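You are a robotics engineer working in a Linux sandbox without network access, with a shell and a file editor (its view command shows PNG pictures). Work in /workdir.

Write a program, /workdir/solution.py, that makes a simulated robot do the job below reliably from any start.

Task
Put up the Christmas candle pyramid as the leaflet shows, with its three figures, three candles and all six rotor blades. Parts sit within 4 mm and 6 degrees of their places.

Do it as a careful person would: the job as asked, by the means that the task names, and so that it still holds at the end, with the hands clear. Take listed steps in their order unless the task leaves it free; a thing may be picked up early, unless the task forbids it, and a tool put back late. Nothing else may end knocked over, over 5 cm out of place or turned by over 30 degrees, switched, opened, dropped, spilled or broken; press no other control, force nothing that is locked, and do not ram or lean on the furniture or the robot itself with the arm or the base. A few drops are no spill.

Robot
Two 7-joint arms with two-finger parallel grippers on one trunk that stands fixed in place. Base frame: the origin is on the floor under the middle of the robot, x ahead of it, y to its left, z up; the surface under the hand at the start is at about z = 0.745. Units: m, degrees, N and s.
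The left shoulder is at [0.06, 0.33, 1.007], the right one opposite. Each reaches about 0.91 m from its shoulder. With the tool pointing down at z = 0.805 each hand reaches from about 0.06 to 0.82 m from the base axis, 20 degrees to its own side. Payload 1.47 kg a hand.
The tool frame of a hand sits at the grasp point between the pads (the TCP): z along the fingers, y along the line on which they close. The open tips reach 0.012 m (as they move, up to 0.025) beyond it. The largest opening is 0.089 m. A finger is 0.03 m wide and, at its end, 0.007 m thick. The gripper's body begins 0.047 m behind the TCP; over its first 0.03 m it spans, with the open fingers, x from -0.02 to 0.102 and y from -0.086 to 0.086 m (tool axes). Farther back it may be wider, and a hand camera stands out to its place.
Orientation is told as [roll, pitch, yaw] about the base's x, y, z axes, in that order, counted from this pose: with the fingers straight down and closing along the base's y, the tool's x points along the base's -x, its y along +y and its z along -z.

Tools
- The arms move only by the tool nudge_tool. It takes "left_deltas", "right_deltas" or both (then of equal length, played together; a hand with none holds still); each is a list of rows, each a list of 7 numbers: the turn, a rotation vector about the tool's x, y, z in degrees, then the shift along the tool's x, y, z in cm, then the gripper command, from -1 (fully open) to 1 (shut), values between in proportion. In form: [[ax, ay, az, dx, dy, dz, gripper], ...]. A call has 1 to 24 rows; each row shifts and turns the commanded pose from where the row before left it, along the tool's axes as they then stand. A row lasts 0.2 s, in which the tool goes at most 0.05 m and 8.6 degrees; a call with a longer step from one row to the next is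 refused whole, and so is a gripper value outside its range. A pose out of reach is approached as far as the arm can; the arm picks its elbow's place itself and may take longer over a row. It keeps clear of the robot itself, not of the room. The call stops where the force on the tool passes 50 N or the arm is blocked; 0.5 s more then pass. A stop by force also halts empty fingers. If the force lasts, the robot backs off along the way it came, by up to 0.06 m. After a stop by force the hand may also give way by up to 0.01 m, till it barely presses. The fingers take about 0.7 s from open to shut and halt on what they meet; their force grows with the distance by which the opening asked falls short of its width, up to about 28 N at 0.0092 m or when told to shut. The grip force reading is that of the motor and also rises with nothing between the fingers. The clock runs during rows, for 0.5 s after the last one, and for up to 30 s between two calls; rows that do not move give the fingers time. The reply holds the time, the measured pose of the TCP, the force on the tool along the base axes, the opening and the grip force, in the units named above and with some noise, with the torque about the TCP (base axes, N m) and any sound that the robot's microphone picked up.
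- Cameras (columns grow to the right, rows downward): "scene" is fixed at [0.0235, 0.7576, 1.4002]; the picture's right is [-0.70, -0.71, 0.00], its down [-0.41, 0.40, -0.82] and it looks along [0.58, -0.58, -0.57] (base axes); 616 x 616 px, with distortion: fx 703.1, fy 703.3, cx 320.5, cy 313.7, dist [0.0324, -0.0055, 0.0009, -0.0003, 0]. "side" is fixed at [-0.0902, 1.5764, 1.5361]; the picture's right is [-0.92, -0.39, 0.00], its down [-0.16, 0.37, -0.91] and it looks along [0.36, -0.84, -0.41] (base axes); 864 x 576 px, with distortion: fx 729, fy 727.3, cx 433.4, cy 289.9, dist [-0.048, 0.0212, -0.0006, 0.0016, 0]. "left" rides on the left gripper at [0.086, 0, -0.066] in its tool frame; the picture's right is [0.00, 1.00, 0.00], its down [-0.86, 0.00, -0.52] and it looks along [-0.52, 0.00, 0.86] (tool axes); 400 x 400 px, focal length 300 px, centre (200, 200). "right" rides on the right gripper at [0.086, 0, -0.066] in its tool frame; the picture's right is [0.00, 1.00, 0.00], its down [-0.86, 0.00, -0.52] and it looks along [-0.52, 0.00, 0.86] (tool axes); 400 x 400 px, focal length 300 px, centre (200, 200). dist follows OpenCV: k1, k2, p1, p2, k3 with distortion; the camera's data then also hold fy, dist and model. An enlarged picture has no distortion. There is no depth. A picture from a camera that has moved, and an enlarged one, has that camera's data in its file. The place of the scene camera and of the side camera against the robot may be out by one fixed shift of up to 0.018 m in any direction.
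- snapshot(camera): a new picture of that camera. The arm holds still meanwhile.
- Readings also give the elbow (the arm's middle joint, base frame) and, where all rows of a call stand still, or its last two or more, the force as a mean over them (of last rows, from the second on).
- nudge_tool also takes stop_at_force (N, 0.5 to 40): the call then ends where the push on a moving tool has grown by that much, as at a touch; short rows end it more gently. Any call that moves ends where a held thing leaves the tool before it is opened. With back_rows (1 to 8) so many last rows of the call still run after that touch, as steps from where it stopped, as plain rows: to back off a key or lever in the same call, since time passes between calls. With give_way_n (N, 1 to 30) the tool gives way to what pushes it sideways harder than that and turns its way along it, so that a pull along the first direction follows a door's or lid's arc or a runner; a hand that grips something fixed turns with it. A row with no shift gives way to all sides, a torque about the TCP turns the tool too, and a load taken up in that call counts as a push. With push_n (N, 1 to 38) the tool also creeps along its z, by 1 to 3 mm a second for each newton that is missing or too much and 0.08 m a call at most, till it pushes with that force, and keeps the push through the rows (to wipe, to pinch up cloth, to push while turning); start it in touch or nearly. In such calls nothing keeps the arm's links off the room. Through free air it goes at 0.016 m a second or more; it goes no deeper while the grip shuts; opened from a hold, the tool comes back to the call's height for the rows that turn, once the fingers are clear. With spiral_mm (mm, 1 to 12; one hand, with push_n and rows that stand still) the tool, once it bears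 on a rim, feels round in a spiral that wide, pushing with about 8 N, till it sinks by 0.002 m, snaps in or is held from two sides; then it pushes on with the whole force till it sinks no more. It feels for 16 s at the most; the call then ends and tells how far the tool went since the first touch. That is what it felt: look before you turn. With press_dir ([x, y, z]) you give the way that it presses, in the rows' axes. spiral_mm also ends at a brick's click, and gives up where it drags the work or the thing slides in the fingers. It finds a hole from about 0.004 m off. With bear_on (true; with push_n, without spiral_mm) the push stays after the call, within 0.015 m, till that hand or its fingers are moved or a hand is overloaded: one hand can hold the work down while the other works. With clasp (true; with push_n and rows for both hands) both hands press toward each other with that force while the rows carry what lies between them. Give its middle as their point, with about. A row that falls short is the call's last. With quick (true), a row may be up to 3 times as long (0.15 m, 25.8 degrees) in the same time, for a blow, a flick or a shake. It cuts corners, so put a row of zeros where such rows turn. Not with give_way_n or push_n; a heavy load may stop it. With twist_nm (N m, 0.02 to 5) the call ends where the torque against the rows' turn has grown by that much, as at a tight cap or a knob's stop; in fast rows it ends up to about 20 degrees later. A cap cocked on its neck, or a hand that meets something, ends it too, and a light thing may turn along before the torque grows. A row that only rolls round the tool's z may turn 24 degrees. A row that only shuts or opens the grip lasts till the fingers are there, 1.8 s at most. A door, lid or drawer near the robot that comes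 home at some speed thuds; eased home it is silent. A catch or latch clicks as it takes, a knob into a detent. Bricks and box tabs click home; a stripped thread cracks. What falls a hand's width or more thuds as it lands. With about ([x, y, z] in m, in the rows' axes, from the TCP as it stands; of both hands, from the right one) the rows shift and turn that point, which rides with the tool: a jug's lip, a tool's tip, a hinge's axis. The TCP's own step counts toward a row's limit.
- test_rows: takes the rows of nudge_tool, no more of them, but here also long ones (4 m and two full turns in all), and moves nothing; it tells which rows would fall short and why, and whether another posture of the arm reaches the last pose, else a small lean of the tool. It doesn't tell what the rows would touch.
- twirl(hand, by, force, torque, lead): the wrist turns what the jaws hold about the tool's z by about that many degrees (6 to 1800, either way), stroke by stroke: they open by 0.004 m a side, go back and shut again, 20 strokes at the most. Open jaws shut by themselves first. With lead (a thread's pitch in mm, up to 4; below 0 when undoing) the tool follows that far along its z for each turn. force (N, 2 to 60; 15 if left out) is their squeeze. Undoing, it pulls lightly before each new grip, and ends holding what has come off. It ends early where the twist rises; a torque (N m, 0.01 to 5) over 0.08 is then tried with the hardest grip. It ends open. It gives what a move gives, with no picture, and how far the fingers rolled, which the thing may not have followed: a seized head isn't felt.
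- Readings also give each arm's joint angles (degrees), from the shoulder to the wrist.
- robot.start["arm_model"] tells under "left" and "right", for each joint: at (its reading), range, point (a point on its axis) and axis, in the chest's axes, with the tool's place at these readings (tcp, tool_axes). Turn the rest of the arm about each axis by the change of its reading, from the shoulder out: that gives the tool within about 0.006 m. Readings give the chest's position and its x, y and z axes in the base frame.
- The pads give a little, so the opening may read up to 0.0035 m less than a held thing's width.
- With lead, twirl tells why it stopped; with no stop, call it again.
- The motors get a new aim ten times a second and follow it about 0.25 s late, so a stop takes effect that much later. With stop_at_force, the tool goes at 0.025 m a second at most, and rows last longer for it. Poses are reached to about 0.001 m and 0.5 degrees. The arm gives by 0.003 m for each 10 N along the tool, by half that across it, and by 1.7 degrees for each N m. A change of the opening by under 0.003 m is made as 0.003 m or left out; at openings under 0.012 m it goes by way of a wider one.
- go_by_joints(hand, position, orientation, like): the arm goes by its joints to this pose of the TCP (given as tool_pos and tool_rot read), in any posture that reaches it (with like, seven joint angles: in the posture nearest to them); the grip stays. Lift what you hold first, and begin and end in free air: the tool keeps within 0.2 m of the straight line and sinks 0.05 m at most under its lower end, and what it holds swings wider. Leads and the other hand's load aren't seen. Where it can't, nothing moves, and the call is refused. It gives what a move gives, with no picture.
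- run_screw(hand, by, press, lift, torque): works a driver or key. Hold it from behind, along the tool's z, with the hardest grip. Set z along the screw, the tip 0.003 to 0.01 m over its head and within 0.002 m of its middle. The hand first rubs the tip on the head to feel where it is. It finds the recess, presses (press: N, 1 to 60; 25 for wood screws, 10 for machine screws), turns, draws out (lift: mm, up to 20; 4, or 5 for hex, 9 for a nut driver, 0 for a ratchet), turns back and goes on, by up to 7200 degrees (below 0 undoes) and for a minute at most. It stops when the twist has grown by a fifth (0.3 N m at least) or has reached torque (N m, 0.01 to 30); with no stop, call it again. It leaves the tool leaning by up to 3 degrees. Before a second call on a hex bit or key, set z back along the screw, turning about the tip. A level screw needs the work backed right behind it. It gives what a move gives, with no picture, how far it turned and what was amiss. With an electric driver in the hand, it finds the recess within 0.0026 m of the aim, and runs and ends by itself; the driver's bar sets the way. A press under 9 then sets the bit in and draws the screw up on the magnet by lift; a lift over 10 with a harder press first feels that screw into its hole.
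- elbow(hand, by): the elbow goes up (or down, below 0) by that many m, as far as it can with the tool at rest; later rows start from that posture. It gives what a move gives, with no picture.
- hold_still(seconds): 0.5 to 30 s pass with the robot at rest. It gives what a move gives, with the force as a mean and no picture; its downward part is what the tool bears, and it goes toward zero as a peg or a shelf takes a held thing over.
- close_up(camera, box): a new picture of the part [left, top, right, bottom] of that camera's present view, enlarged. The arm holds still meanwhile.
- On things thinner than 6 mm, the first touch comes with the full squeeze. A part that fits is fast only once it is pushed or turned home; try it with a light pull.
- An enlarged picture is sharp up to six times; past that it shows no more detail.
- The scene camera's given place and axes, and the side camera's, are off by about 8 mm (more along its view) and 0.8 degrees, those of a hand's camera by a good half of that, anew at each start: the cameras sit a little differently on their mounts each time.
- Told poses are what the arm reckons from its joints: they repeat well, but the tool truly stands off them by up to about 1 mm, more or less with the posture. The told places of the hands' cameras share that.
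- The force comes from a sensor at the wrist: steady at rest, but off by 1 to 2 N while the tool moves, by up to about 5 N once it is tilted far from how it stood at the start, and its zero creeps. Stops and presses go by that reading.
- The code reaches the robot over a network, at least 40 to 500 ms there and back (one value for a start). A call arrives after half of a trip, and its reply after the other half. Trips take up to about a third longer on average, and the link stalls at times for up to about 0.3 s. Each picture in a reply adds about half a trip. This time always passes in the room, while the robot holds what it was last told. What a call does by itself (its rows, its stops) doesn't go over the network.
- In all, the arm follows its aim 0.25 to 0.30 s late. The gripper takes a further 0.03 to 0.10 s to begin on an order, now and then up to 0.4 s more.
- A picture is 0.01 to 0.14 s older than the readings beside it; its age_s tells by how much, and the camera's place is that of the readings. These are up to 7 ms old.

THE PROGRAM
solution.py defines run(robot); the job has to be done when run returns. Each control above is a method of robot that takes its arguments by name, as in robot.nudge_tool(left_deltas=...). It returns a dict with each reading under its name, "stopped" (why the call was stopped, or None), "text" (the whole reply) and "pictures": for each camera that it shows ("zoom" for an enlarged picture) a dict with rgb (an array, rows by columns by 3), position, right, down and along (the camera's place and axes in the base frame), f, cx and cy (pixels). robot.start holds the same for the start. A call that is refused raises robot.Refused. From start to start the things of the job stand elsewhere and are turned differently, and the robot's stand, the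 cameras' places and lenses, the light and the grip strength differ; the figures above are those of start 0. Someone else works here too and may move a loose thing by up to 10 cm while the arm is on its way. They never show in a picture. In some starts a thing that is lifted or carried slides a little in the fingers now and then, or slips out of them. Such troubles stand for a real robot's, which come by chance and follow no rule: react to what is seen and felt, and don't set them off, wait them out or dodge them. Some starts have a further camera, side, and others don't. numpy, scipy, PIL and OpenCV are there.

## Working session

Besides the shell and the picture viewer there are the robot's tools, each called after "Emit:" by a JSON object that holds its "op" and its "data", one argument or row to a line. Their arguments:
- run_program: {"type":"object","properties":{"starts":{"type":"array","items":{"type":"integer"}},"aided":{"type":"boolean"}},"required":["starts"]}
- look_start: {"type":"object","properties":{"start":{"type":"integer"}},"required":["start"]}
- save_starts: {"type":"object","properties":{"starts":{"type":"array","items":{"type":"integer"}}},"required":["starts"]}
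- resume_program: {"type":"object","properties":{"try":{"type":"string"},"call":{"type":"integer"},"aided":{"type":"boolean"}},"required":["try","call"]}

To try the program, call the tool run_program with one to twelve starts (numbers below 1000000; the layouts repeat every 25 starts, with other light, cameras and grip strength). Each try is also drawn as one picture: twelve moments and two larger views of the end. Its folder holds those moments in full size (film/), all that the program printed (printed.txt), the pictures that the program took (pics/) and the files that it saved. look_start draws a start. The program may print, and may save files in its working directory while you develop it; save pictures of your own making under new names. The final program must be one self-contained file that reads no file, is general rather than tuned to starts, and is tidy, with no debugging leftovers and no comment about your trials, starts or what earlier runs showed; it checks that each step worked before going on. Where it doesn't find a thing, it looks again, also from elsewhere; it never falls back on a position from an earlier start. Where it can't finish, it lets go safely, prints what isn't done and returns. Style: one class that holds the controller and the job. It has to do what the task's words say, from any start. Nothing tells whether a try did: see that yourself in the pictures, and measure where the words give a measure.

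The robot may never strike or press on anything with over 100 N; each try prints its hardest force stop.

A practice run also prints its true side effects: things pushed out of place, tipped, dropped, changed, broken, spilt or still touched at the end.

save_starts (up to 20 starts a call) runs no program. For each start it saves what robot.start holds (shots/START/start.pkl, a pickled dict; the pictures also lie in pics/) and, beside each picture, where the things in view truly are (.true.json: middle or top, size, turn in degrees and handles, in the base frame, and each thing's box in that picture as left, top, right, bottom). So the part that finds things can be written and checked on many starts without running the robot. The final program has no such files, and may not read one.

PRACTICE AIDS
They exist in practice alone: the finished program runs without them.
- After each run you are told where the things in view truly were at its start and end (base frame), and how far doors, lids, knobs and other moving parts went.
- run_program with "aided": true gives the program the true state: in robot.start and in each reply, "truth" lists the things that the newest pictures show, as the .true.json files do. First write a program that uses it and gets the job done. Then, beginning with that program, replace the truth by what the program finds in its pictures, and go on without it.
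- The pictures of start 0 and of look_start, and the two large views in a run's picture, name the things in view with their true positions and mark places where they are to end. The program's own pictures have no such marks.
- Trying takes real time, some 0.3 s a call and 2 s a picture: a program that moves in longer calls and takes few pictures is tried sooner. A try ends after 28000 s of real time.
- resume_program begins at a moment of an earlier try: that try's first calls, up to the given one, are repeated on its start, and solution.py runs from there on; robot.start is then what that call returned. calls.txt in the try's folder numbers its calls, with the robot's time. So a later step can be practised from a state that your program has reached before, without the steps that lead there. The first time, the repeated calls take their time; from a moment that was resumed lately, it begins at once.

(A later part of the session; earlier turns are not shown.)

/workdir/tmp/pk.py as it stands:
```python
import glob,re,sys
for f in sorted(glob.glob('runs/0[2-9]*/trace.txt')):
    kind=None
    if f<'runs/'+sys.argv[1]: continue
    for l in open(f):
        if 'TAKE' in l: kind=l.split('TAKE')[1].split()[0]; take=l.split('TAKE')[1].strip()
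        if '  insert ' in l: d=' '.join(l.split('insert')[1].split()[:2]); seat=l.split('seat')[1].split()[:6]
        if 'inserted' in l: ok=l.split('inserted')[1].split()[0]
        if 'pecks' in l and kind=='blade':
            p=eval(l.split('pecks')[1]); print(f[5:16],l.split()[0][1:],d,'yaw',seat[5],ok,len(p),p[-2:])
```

```bash
cd /workdir; head -2 runs/035_start75/trace.txt; grep -v "fit#\|detect\|appraise\|stop nudge\|letgo\|dF\|lifted" runs/035_start75/trace.txt | awk '/TAKE hub/{f=1} f' | cut -c1-330; grep -c "OFF PLAN" runs/035*/trace.txt
```

```text
[17 16s c5] calibrate right 0.86 1.7 0.7 -7.4 -0.1 0.2 0.3
[29 28s c7] calibrate left 0.79 4.0 2.9 -1.1 0.2 0.2 0.6
[595 1003s c175] TAKE hub 522.0 337.1 749.6 0.1 0.3 90.6 left cost 0.9 w16 s4 az106 lean15 
[613 1026s c177]   SLID?
[621 1045s c180]   MEASURED 2 -1.9 0.0 -0.3 0.2 -0.2 -0.1
[626 1054s c182]   insert az19 lean15 seat 704.7 132.2 888.5 0.0 0.0 4.3 from 0.5 -0.7 15.1 -0.2 -0.2 -0.1 F [-0.3 -0.9 -0.3]
[630 1064s c182]   inserted True 0.4 -0.5 -0.3 -0.2 -0.5 -0.1 F [-0.5 -0.8  6. ]
[630 1064s c182]   pecks [[-0.1, 0.1, 0.0], [0.4, -0.5, -0.3]]
[633 1068s c182]   VERIFIED hub True
[633 1071s c184] TAKE blade 711.9 -200.6 763.8 -31.6 12.3 -8.6 left cost 3.9 w9 s4 az-42 lean42 
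[655 1109s c190]   SLID?
[664 1126s c192]   MEASURED 2 -0.1 -1.6 2.7 -0.3 1.6 0.2
[671 1138s c194]   insert az-56 lean48 seat 713.4 116.1 903.8 -0.6 0.0 -55.7 from 0.4 -0.9 14.8 0.1 -0.2 -0.2 F [-0.9 -1.   0.3]
[687 1176s c194]   inserted False 0.5 -0.7 26.0 0.1 -0.2 -0.3 F [-0.8 -0.8  0. ]
[687 1176s c194]   pecks [[-0.4, 0.9, 6.9], [1.5, 0.7, 7.3], [-0.3, 1.3, 7.1], [-0.4, 1.2, 6.8], [0.8, -1.1, 7.2]]
[687 1176s c194] SETBACK in place : the blade did not go in
[687 1176s c194] PUTDOWN blade
[695 1192s c195] TAKE blade 699.2 -71.0 764.5 -27.7 11.3 35.9 left cost 3.0 w9 s4 az-23 lean30 
[722 1234s c201]   insert az7 lean25 seat 722.6 132.5 902.8 0.2 -0.1 3.7 from 0.0 0.4 15.1 0.1 -0.2 -0.0 F [-0.3 -0.8  0.3]
[726 1247s c201]   inserted True 0.7 -0.1 1.4 -0.1 -0.3 -0.0 F [-0.5 -0.7  7.3]
[726 1247s c201]   pecks [[0.3, -0.3, 1.9], [0.7, -0.1, 1.4]]
[729 1254s c204]   VERIFIED blade True
[729 1255s c205] TAKE blade 566.4 -16.5 764.4 -1.4 2.0 -89.9 left cost 3.2 w9 s4 az95 lean17 camlow 
[749 1288s c209]   SLID?
[757 1305s c211]   MEASURED 2 -2.0 -0.6 -0.3 -0.3 -0.9 -1.8
[763 1314s c212]   SLID?
[764 1317s c213]   insert az5 lean10 camlow seat 686.2 131.6 904.4 -0.8 -5.1 -175.4 from -0.1 0.4 15.4 0.2 0.1 0.2 F [-0.1 -1.1  0. ]
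[770 1334s c213]   inserted True 0.4 -0.1 4.7 0.2 0.1 0.3 F [-0.5 -0.8  2. ]
[770 1334s c213]   pecks [[-0.4, 0.5, 5.5], [0.7, 0.2, 5.1], [0.4, -0.1, 4.7]]
[771 1336s c213]    SOUND ['heard: thud']
[773 1350s c224] CHECK ROTOR
[785 1374s c228] LOOK AGAIN blade
[796 1393s c232] LOSE blade
[796 1393s c232] SETBACK in look_again : the blade is not where it should be
[796 1393s c232] SEARCH ['blade'] 1
[808 1412s c235]   racks []
[808 1414s c237]   ENTER [('blade', 0.33, 541, 90, 752, 79)] 
[808 1414s c237] CHECK ASSEMBLY
[821 1436s c242] CHECK ROTOR
[832 1458s c247]   rotor 705.5 131.4 889.9 0.1 4.5 6.3 ['0.2 0.3 1.2 0.6 5.0 -0.2']
[832 1468s c258] TAKE blade 540.9 89.9 752.3 -79.0 -6.8 38.4 left cost 9.3 w13 s4 az-77 lean20 camlow STOP 471.7 242.6 758.4 -32.0 10.0 -45.0
[847 1497s c261] PUTDOWN blade
[855 1510s c262] TAKE blade 470.8 243.2 757.1 -31.9 9.9 -44.9 left cost 2.4 w9 s4 az176 lean47 
[876 1545s c268]   SLID?
[884 1562s c270]   MEASURED 2 2.6 0.7 -0.0 -1.2 -0.3 0.7
[889 1570s c271]   insert az6 lean20 seat 689.5 130.6 905.1 -0.5 -5.6 -174.2 from 0.3 0.4 15.9 -0.1 0.1 -0.2 F [-0.1 -1.2  0.1]
[905 1600s c271]   inserted False 0.2 1.0 25.8 -0.2 -0.0 -0.1 F [ 0.  -0.8  0.4]
[905 1600s c271]   pecks [[0.5, 0.4, 10.8], [-1.6, 0.6, 10.9], [0.8, 0.3, 10.8], [-0.6, -0.1, 10.7], [-0.8, 1.4, 10.7]]
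[905 1600s c271] SETBACK in place : the blade did not go in
[916 1624s c277]   MEASURED 2 0.4 -0.1 1.3 1.1 1.0 -0.5
[921 1632s c278]   insert az11 lean18 seat 690.0 129.8 905.6 -1.2 -5.4 -172.3 from 0.3 -0.6 14.8 0.2 -0.1 -0.3 F [-0.2 -0.7  0.4]
[949 1685s c278]   inserted False 1.1 -0.5 25.7 0.1 0.2 -0.2 F [-0.3 -1.2  0.2]
[949 1685s c278]   pecks [[-0.4, -0.1, 11.6], [-1.2, 0.4, 11.6], [0.1, 0.2, 10.6], [-0.8, -1.5, 11.3], [-0.4, 1.3, 10.7], [-2.0, 0.5, 11.7], [-1.5, -1.5, 11.5], [-1.2, 1.7, 11.5], [1.3, -0.6, 10.2]]
[949 1685s c278] SETBACK in place : the blade did not go in
[952 1694s c282]   SLID?
[960 1709s c283]   MEASURED 2 -0.6 -0.5 -0.5 -0.8 -0.7 0.1
[964 1715s c284]   SLID?
[965 1717s c284]   insert az5 lean18 seat 692.7 131.3 905.6 -0.1 -6.6 -173.9 from -0.9 0.0 15.5 -0.0 0.1 -0.2 F [-0.3 -1.   0.3]
[1005 1799s c285]   inserted False -2.5 1.3 25.3 -0.2 0.2 -0.1 F [ 0.2 -0.9  0. ]
[1005 1799s c285]   pecks [[-0.2, -0.2, 11.7], [-0.5, 0.5, 11.4], [0.3, 0.1, 11.2], [0.1, -0.1, 11.5], [-0.2, 1.2, 11.4], [-1.9, 0.2, 11.4], [-1.1, -0.8, 11.4], [-0.6, 1.3, 11.3], [-0.2, -0.2, 11.1], [0.2, 1.0, 11.2], [1.9, 0.6, 11.2], [-1.8, -0.7, 11.5], [-2.4, 1.3, 11.6]]
[1005 1799s c285] SETBACK in place : the blade did not go in
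[1006 1800s c285] PUTDOWN blade
[1013 1815s c288] TAKE blade 632.6 -16.1 764.7 -0.6 2.4 -89.8 left cost 4.1 w9 s4 az95 lean7 
[1036 1851s c293]   SLID?
[1037 1853s c294]   insert az146 lean1 seat 693.0 130.3 904.8 -0.6 -6.5 -172.5 from -0.0 -1.0 14.9 -0.1 0.1 -0.0 F [ 0.3 -0.5  0.4]
[1053 1890s c294]   inserted False -0.2 1.1 25.2 0.0 0.2 -0.1 F [ 0.2 -0.5  0.5]
[1053 1890s c294]   pecks [[-0.4, 0.3, 12.3], [-1.4, 0.4, 12.6], [0.3, 0.1, 11.0], [0.2, -1.1, 10.8], [-0.5, 0.9, 11.0]]
[1053 1890s c294] SETBACK in place : the blade did not go in
[1064 1912s c298]   MEASURED 2 2.2 0.5 0.8 0.5 -1.1 0.4
[1068 1919s c298]   SLID?
[1069 1922s c299]   insert az139 lean1 seat 693.9 129.0 905.5 -0.8 -7.2 -169.7 from 0.6 -0.2 15.1 0.2 0.2 0.0 F [ 0.2 -0.9  0.5]
[1097 1981s c299]   inserted False 0.8 -1.2 25.5 -0.1 -0.2 0.0 F [ 0.5 -0.8  0.2]
[1097 1981s c299]   pecks [[0.1, -0.1, 12.4], [-1.2, -0.6, 12.7], [-0.1, 0.5, 12.8], [-0.6, -0.5, 12.7], [0.3, 0.5, 12.3], [-1.3, -0.0, 12.8], [-1.0, -1.1, 12.9], [-1.3, 1.5, 12.8], [0.7, -0.6, 12.4]]
[1097 1981s c299] SETBACK in place : the blade did not go in
[1109 2006s c304]   MEASURED 2 -0.2 -0.1 -0.6 -0.3 -0.3 0.1
[1113 2013s c305]   SLID?
[1114 2017s c305]   insert az-53 lean0 seat 694.2 129.3 904.6 0.2 -6.5 -168.9 from 0.9 0.1 14.9 -0.1 -0.3 -0.0 F [ 0.4 -0.6  0.3]
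[1154 2101s c305]   inserted False -1.8 0.5 25.8 0.1 0.0 0.0 F [ 0.  -0.6  0. ]
[1154 2101s c305]   pecks [[-0.1, 0.5, 12.6], [-2.0, 0.3, 12.5], [0.0, -0.4, 12.6], [0.1, -0.2, 12.3], [0.5, 0.7, 12.4], [-2.3, 0.1, 12.5], [-1.4, -0.6, 12.4], [-1.9, 1.0, 12.6], [1.2, -0.4, 12.3], [1.2, 0.5, 12.2], [1.4, -0.6, 12.2], [-2.4, -0.8, 12.8], [-2.8, 0.4, 13.0]]
[1154 2101s c305] SETBACK in place : the blade did not go in
[1155 2102s c305] PUTDOWN blade
[1168 2125s c309] TAKE blade 566.8 -138.5 764.6 0.1 2.2 -90.1 right cost 3.8 w9 s4 az90 lean47 
[1196 2163s c315]   insert az12 lean39 seat 691.8 130.6 906.1 -0.0 -6.9 -168.3 from -0.4 0.2 15.5 -0.0 -0.0 -0.2 F [-0.3  1.2  0.1]
[1200 2173s c315]   inserted True -0.6 -0.1 -4.4 -0.0 0.2 -0.2 F [-1.   0.9  4.1]
[1200 2173s c315]   pecks [[-0.3, 0.1, -2.3], [-0.6, -0.1, -4.4]]
[1203 2181s c318]   VERIFIED blade True
[1203 2182s c319] TAKE blade 633.0 -138.4 765.8 1.3 3.2 -89.7 right cost 4.0 w9 s4 az89 lean48 
[1228 2217s c325]   insert az73 lean45 seat 699.8 116.9 902.6 -0.3 0.2 -108.0 from 0.3 0.2 15.3 0.0 -0.0 -0.1 F [-0.5  0.9  0. ]
[1232 2226s c325]   inserted True 0.0 0.3 -1.0 0.4 0.2 -0.1 F [-0.5  0.6  4.2]
[1232 2226s c325]   pecks [[-0.5, 0.3, 1.3], [0.0, 0.3, -1.0]]
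[1235 2235s c330]   VERIFIED blade True
[1235 2237s c332] TAKE blade 711.1 -202.1 764.5 -31.8 11.8 -9.0 right cost 4.9 w9 s4 az-55 lean37 
[1257 2273s c339]   SLID?
[1265 2288s c342]   MEASURED 2 -0.9 -0.7 -0.9 -0.7 0.1 0.1
[1274 2299s c344]   insert az73 lean39 seat 710.1 149.5 905.2 0.8 -5.5 72.6 from 0.0 0.1 15.0 0.1 0.1 -0.1 F [-0.4  0.9 -0.2]
[1277 2307s c344]   inserted True 1.9 -0.8 -4.2 -0.3 -0.2 -0.1 F [-0.4  1.2  6.3]
[1277 2307s c344]   pecks [[0.6, -0.2, -2.9], [1.9, -0.8, -4.2]]
[1280 2318s c349]   VERIFIED blade True
[1280 2319s c350] TAKE blade 507.0 520.6 763.7 -32.0 9.9 -90.1 left cost 6.2 w9 s4 az-122 lean45 
[1312 2370s c361]   insert az-47 lean46 seat 716.1 118.3 903.6 -0.3 0.1 -46.7 from 0.0 0.1 14.8 0.1 0.2 -0.0 F [-0.4 -0.5  0.1]
[1315 2378s c361]   inserted True 0.5 0.4 -0.1 0.4 0.1 -0.0 F [-0.2 -0.3  5.9]
[1315 2378s c361]   pecks [[0.4, 0.2, 0.3], [0.5, 0.4, -0.1]]
[1318 2388s c366]   VERIFIED blade True
[1318 2391s c369] SPIN -90 left cost 2.9 az17 lean29
[1337 2426s c371]   spun 707.0 131.1 890.4 2.1 1.7 -76.6
[1337 2427s c372] TAKE blade 468.4 244.8 756.3 -33.8 7.7 -48.9 left cost 6.0 w9 s4 az-93 lean41 
[1363 2470s c383]   SLID?
[1364 2472s c383]   insert az42 lean39 seat 717.3 143.8 905.3 -0.0 -3.9 43.6 from 0.1 0.2 14.7 -0.1 -0.2 -0.1 F [ 0.4 -0.2  0.7]
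[1368 2481s c383]   inserted True -0.1 -0.9 -3.3 -0.3 -0.3 -0.1 F [ 0.6 -0.1  5.3]
[1368 2481s c383]   pecks [[-0.5, -1.3, -1.4], [-0.1, -0.9, -3.3]]
[1371 2491s c388]   VERIFIED blade True
[1371 2491s c388] CHECK ASSEMBLY
[1381 2505s c392] CHECK ROTOR
[1392 2527s c402]   rotor 703.4 130.8 890.2 0.3 -0.5 -77.2 ['0.4 0.2 1.2 0.5 5.0 -0.2', '0.1 0.0 1.2 0.4 3.1 0.0', '0.4 0.1 1.5 0.6 3.5 -0.1', '0.3 -0.1 1.2 -0.3 5.0 0.0', '0.2 0.3 1.2 0.6 5.0 -0.2', '0.4 0.0 0.7 -0.5 4.9 -0.1']
[1394 2535s c403] end
runs/035_start75/trace.txt:0
runs/035_start76/trace.txt:0
runs/035_start77/trace.txt:4
runs/035_start81/trace.txt:0
```

```bash
cd /workdir && awk '/^\[(87[0-9]|88[0-9]|90[6-9]|91[0-9]|92[0-1]|103[0-7]|105[4-9]|106[0-9]) /' runs/035_start75/trace.txt | grep "fit#" | awk '{k=$5 $7 $8 $9; if ($0 !~ /sup 0\.[0-4]/) print}' | cut -c1-170 | awk 'NR%1==0' | grep -v "finger" | awk '{key=$5" "$7$8; a[key]=$0; if(!(key in o)){o[key]=++n; ord[n]=key}} END{for(i=1;i<=n;i++) print a[ord[i]]}'; cat tmp/show.py
```

```text
[875 1541s c267]   fit#475 hub p [164] sup 0.74 by [-1.1  0.2 -0.2] [ 0.5 -0.6 -0.6] -> 705.6 131.8 889.6 0.4 5.1 5.8
[876 1545s c268]   fit#480 blade p [165] sup 0.74 by [-5.9 -2.1  1.3] [-3.6 14.4  0. ] -> 676.1 105.1 939.2 1.9 5.7 -173.4
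[884 1561s c270]   fit#484 blade p [165, 166] sup 0.76 by [-9.8 -2.4  6. ] [-0.9 14.2  1.2] -> 677.8 105.8 948.5 -1.1 20.2 -173.1
[888 1569s c271]   fit#490 hub p [164, 166, 167, 168] sup 0.76 by [ 0.  -0.1  0.1] [ 0.  -0.1  0. ] -> 706.0 132.4 889.4 0.5 5.6 5.8
[888 1568s c271]   fit#489 blade p [168] sup 0.69 by [-0.1  0.3 -1.7] [-1.  -2.4 -0.2] -> 692.0 131.4 923.5 0.7 -3.2 -174.5
[907 1605s c274]   fit#501 hub p [169] sup 0.73 by [-0.   0.4 -0. ] [ 0.6 -1.2  2.1] -> 706.9 131.9 889.8 0.5 4.5 7.9
[908 1608s c275]   fit#506 blade p [170] sup 0.66 by [-1.   0.5 -1.3] [-1.4  2.8 -0.4] -> 659.7 105.9 947.0 -0.7 -8.6 -174.6
[916 1624s c277]   fit#510 blade p [170, 171] sup 0.74 by [-4.2  0.1 10.6] [-2.3 12.9 -0.4] -> 660.8 106.0 951.9 -0.6 -4.8 -174.7
[920 1630s c278]   fit#516 hub p [169, 171, 172, 173] sup 0.72 by [-0.  -0.1  0. ] [ 0.2  0.  -0. ] -> 706.4 132.3 889.9 1.2 5.4 7.7
[920 1630s c278]   fit#515 blade p [173] sup 0.76 by [ 0.2 -0.5 -1.5] [-0.6 -0.3  0.1] -> 692.7 130.0 921.7 -0.6 -5.1 -172.1
[1031 1841s c292]   fit#555 hub p [181] sup 0.84 by [3.2 0.6 0.2] [0.1 0.9 1.5] -> 709.3 132.0 890.1 0.2 6.6 7.7
[1032 1845s c293]   fit#560 blade p [182] sup 0.60 by [-1.6 -1.3  0.6] [-1.2  2.3  0.7] -> 681.4 129.8 947.7 1.2 16.1 -173.0
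[1034 1848s c293]   fit#561 hub p [181, 183] sup 0.77 by [-0.2  0.4 -1.2] [ 0.5 -0.1 -0.2] -> 709.1 132.6 888.9 0.7 6.7 7.5
[1036 1851s c293]   fit#563 blade p [184] sup 0.75 by [-4.6 -1.1  0.6] [-1.5 10.1  0.7] -> 689.3 130.4 915.7 -0.7 -15.4 -172.5
[1036 1851s c294]   fit#564 hub p [181, 183, 184] sup 0.60 by [-0.1  0.  -0.1] [-0.  -0.3  0.1] -> 709.1 132.6 888.8 0.6 6.5 7.5
[1055 1894s c295]   fit#575 hub p [185] sup 0.84 by [ 3.8  0.4 -0. ] [0.3 1.1 2.8] -> 709.8 131.9 889.9 0.5 6.7 10.4
[1056 1897s c296]   fit#580 blade p [186] sup 0.57 by [ 5.5 -0.1 -7.2] [-0.8 -3.4 -0. ] -> 687.7 129.1 944.1 1.0 22.3 -172.2
[1064 1912s c297]   fit#584 blade p [186, 187] sup 0.68 by [-9.3 -2.1  8.7] [-2.6 14.9  0.3] -> 680.8 128.3 948.9 0.3 18.0 -172.2
[1068 1919s c299]   fit#590 hub p [185, 187, 188, 189] sup 0.59 by [-0.  0. -0.] [-0.1  0.   0. ] -> 709.7 132.1 889.4 0.8 7.2 10.3
[1068 1919s c298]   fit#589 blade p [189] sup 0.71 by [3.1 0.5 2. ] [-1.1  7.8 -0.2] -> 696.7 129.7 920.0 -0.8 -14.9 -169.7
exec(open('/workdir/tmp/o.py').read())
SH=dict(SHAPES,finger=FINGER)
def load(run): return pickle.load(open(glob.glob(f'/workdir/runs/{run}/log.pkl')[0],'rb'))
def vw(L,n):
    d=L['pics'][n]; v=make_view(cv2.imdecode(d['jpg'],1),d['pose'],d['f'],d['centre'],d['tool'],d['gap']); v.n=n; v.side=d['hand']; v.load=[(SH[d['load'][0]],v.tool@d['load'][1])] if d['load'] else []; v.held=d['load'] and d['load'][0]; return v
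def showfit(L,k,scale=1.5,which=-1):
    F=L['fits'][k]; n=sorted({s[0] for s in F['sights']})[which]; v=vw(L,n); v.pose=F.get('poses',{}).get(n,v.pose)
    if v.held==F['sights'][0][1]: v.load=[]
    im=cv2.resize(v.rgb[...,::-1],None,fx=scale,fy=scale,interpolation=cv2.INTER_CUBIC)
    for m,s,o in F['sights']:
        if m==n:
            p,w=visible_edges(v,SH[s],F['pose']@o,[(SH[a],b) for a,b in F['others']],500)
            for u in (project(v,p)+.5)*scale-.5: cv2.circle(im,tuple(np.round(u*8).astype(int).tolist()),5,(255,255,0),-1,cv2.LINE_AA,3)
    cv2.putText(im,f'#{k} p{n}',(4,16),0,.55,(0,255,255),2); return im
if __name__=='__main__':
    L=load(sys.argv[1]); sc=float(sys.argv[3])
    ims=[cv2.resize(vw(L,int(a[1:])).rgb[...,::-1],None,fx=sc,fy=sc) if a[0]=='p' else showfit(L,int(a),sc) for a in sys.argv[4:]]
    cv2.imwrite('/workdir/tmp/a.png',mont(ims,int(sys.argv[2])))
```

```bash
cd /workdir; ls; wc -l src/*.py; ls runs | tail -20; python3 tmp/pk.py 035 2>&1 | tail -50
```

```text
pics
runs
shots
solution.py
src
start0
tmp
   322 src/a_geo.py
    62 src/b_parts.py
   170 src/c_arm.py
   307 src/d_find.py
   119 src/d_grip.py
  1238 src/e_job.py
  2218 total
030_start62
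030_start63
030_start83
031_start65
031_start67
031_start68
031_start89
032_start69
032_start72
032_start92
032_start98
033_start74
033_start78
033_start79
033_start80
034_start80
035_start75
035_start76
035_start77
035_start81
035_start75 687 az-56 lean48 yaw -55.7 False 5 [[-0.4, 1.2, 6.8], [0.8, -1.1, 7.2]]
035_start75 726 az7 lean25 yaw 3.7 True 2 [[0.3, -0.3, 1.9], [0.7, -0.1, 1.4]]
035_start75 770 az5 lean10 yaw -175.4 True 3 [[0.7, 0.2, 5.1], [0.4, -0.1, 4.7]]
035_start75 905 az6 lean20 yaw -174.2 False 5 [[-0.6, -0.1, 10.7], [-0.8, 1.4, 10.7]]
035_start75 949 az11 lean18 yaw -172.3 False 9 [[-1.2, 1.7, 11.5], [1.3, -0.6, 10.2]]
035_start75 1005 az5 lean18 yaw -173.9 False 13 [[-1.8, -0.7, 11.5], [-2.4, 1.3, 11.6]]
035_start75 1053 az146 lean1 yaw -172.5 False 5 [[0.2, -1.1, 10.8], [-0.5, 0.9, 11.0]]
035_start75 1097 az139 lean1 yaw -169.7 False 9 [[-1.3, 1.5, 12.8], [0.7, -0.6, 12.4]]
035_start75 1154 az-53 lean0 yaw -168.9 False 13 [[-2.4, -0.8, 12.8], [-2.8, 0.4, 13.0]]
035_start75 1200 az12 lean39 yaw -168.3 True 2 [[-0.3, 0.1, -2.3], [-0.6, -0.1, -4.4]]
035_start75 1232 az73 lean45 yaw -108.0 True 2 [[-0.5, 0.3, 1.3], [0.0, 0.3, -1.0]]
035_start75 1277 az73 lean39 yaw 72.6 True 2 [[0.6, -0.2, -2.9], [1.9, -0.8, -4.2]]
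035_start75 1315 az-47 lean46 yaw -46.7 True 2 [[0.4, 0.2, 0.3], [0.5, 0.4, -0.1]]
035_start75 1368 az42 lean39 yaw 43.6 True 2 [[-0.5, -1.3, -1.4], [-0.1, -0.9, -3.3]]
035_start76 685 az18 lean26 yaw -160.3 True 2 [[-1.2, 0.1, 1.4], [-1.5, -0.0, 0.9]]
035_start76 719 az22 lean20 yaw 19.3 True 2 [[-0.0, 0.9, -1.9], [0.4, 0.8, -2.4]]
035_start76 761 az77 lean45 yaw -100.8 True 2 [[-0.4, 0.7, 0.1], [0.1, 1.5, -0.7]]
035_start76 801 az80 lean40 yaw 78.3 True 2 [[-0.6, 0.0, -0.9], [0.1, -0.6, -1.5]]
035_start76 843 az-42 lean48 yaw 137.6 True 2 [[0.0, -0.9, -1.0], [-0.2, -1.9, -2.1]]
035_start76 880 az-44 lean41 yaw -42.9 True 2 [[-0.3, 0.8, -2.9], [0.9, 1.1, -3.4]]
035_start77 614 az39 lean25 yaw -142.0 True 2 [[-0.8, 0.0, 0.3], [-0.8, 0.1, 0.1]]
035_start77 658 az92 lean52 yaw -81.6 True 3 [[-1.6, 0.7, -0.1], [-2.1, 2.1, -1.7]]
035_start77 711 az51 lean21 yaw 38.7 True 5 [[0.8, 1.4, -1.5], [1.4, 1.1, -2.4]]
035_start77 748 az97 lean53 yaw 98.8 True 2 [[0.4, -0.2, 0.4], [0.3, -0.7, -0.2]]
035_start77 782 az-22 lean45 yaw 157.5 True 2 [[0.3, -0.7, 0.3], [0.0, -0.9, -1.1]]
035_start77 833 az99 lean39 yaw -81.8 True 2 [[0.4, 0.1, -1.4], [0.6, 0.1, -2.5]]
035_start81 576 az58 lean25 yaw 57.8 True 2 [[0.0, -0.0, -0.1], [1.1, -0.4, -0.4]]
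035_start81 627 az59 lean14 yaw -122.6 False 5 [[-0.1, -0.9, 10.1], [-0.6, 0.6, 10.0]]
035_start81 662 az57 lean14 yaw -124.5 True 7 [[-2.4, -0.0, 1.3], [-2.5, 0.7, 0.4]]
035_start81 697 az-6 lean46 yaw 175.2 True 2 [[-0.7, -1.2, 1.1], [-0.3, -0.9, -0.8]]
035_start81 743 az76 lean41 yaw -95.6 True 2 [[-0.2, 0.5, 0.4], [0.3, 2.0, -1.1]]
035_start81 790 az77 lean43 yaw -95.1 True 2 [[-0.3, 1.2, 1.0], [0.1, 2.3, -1.1]]
035_start81 1070 az-96 lean45 yaw -94.2 True 2 [[1.1, 0.3, -2.5], [1.4, 0.3, -3.4]]
```

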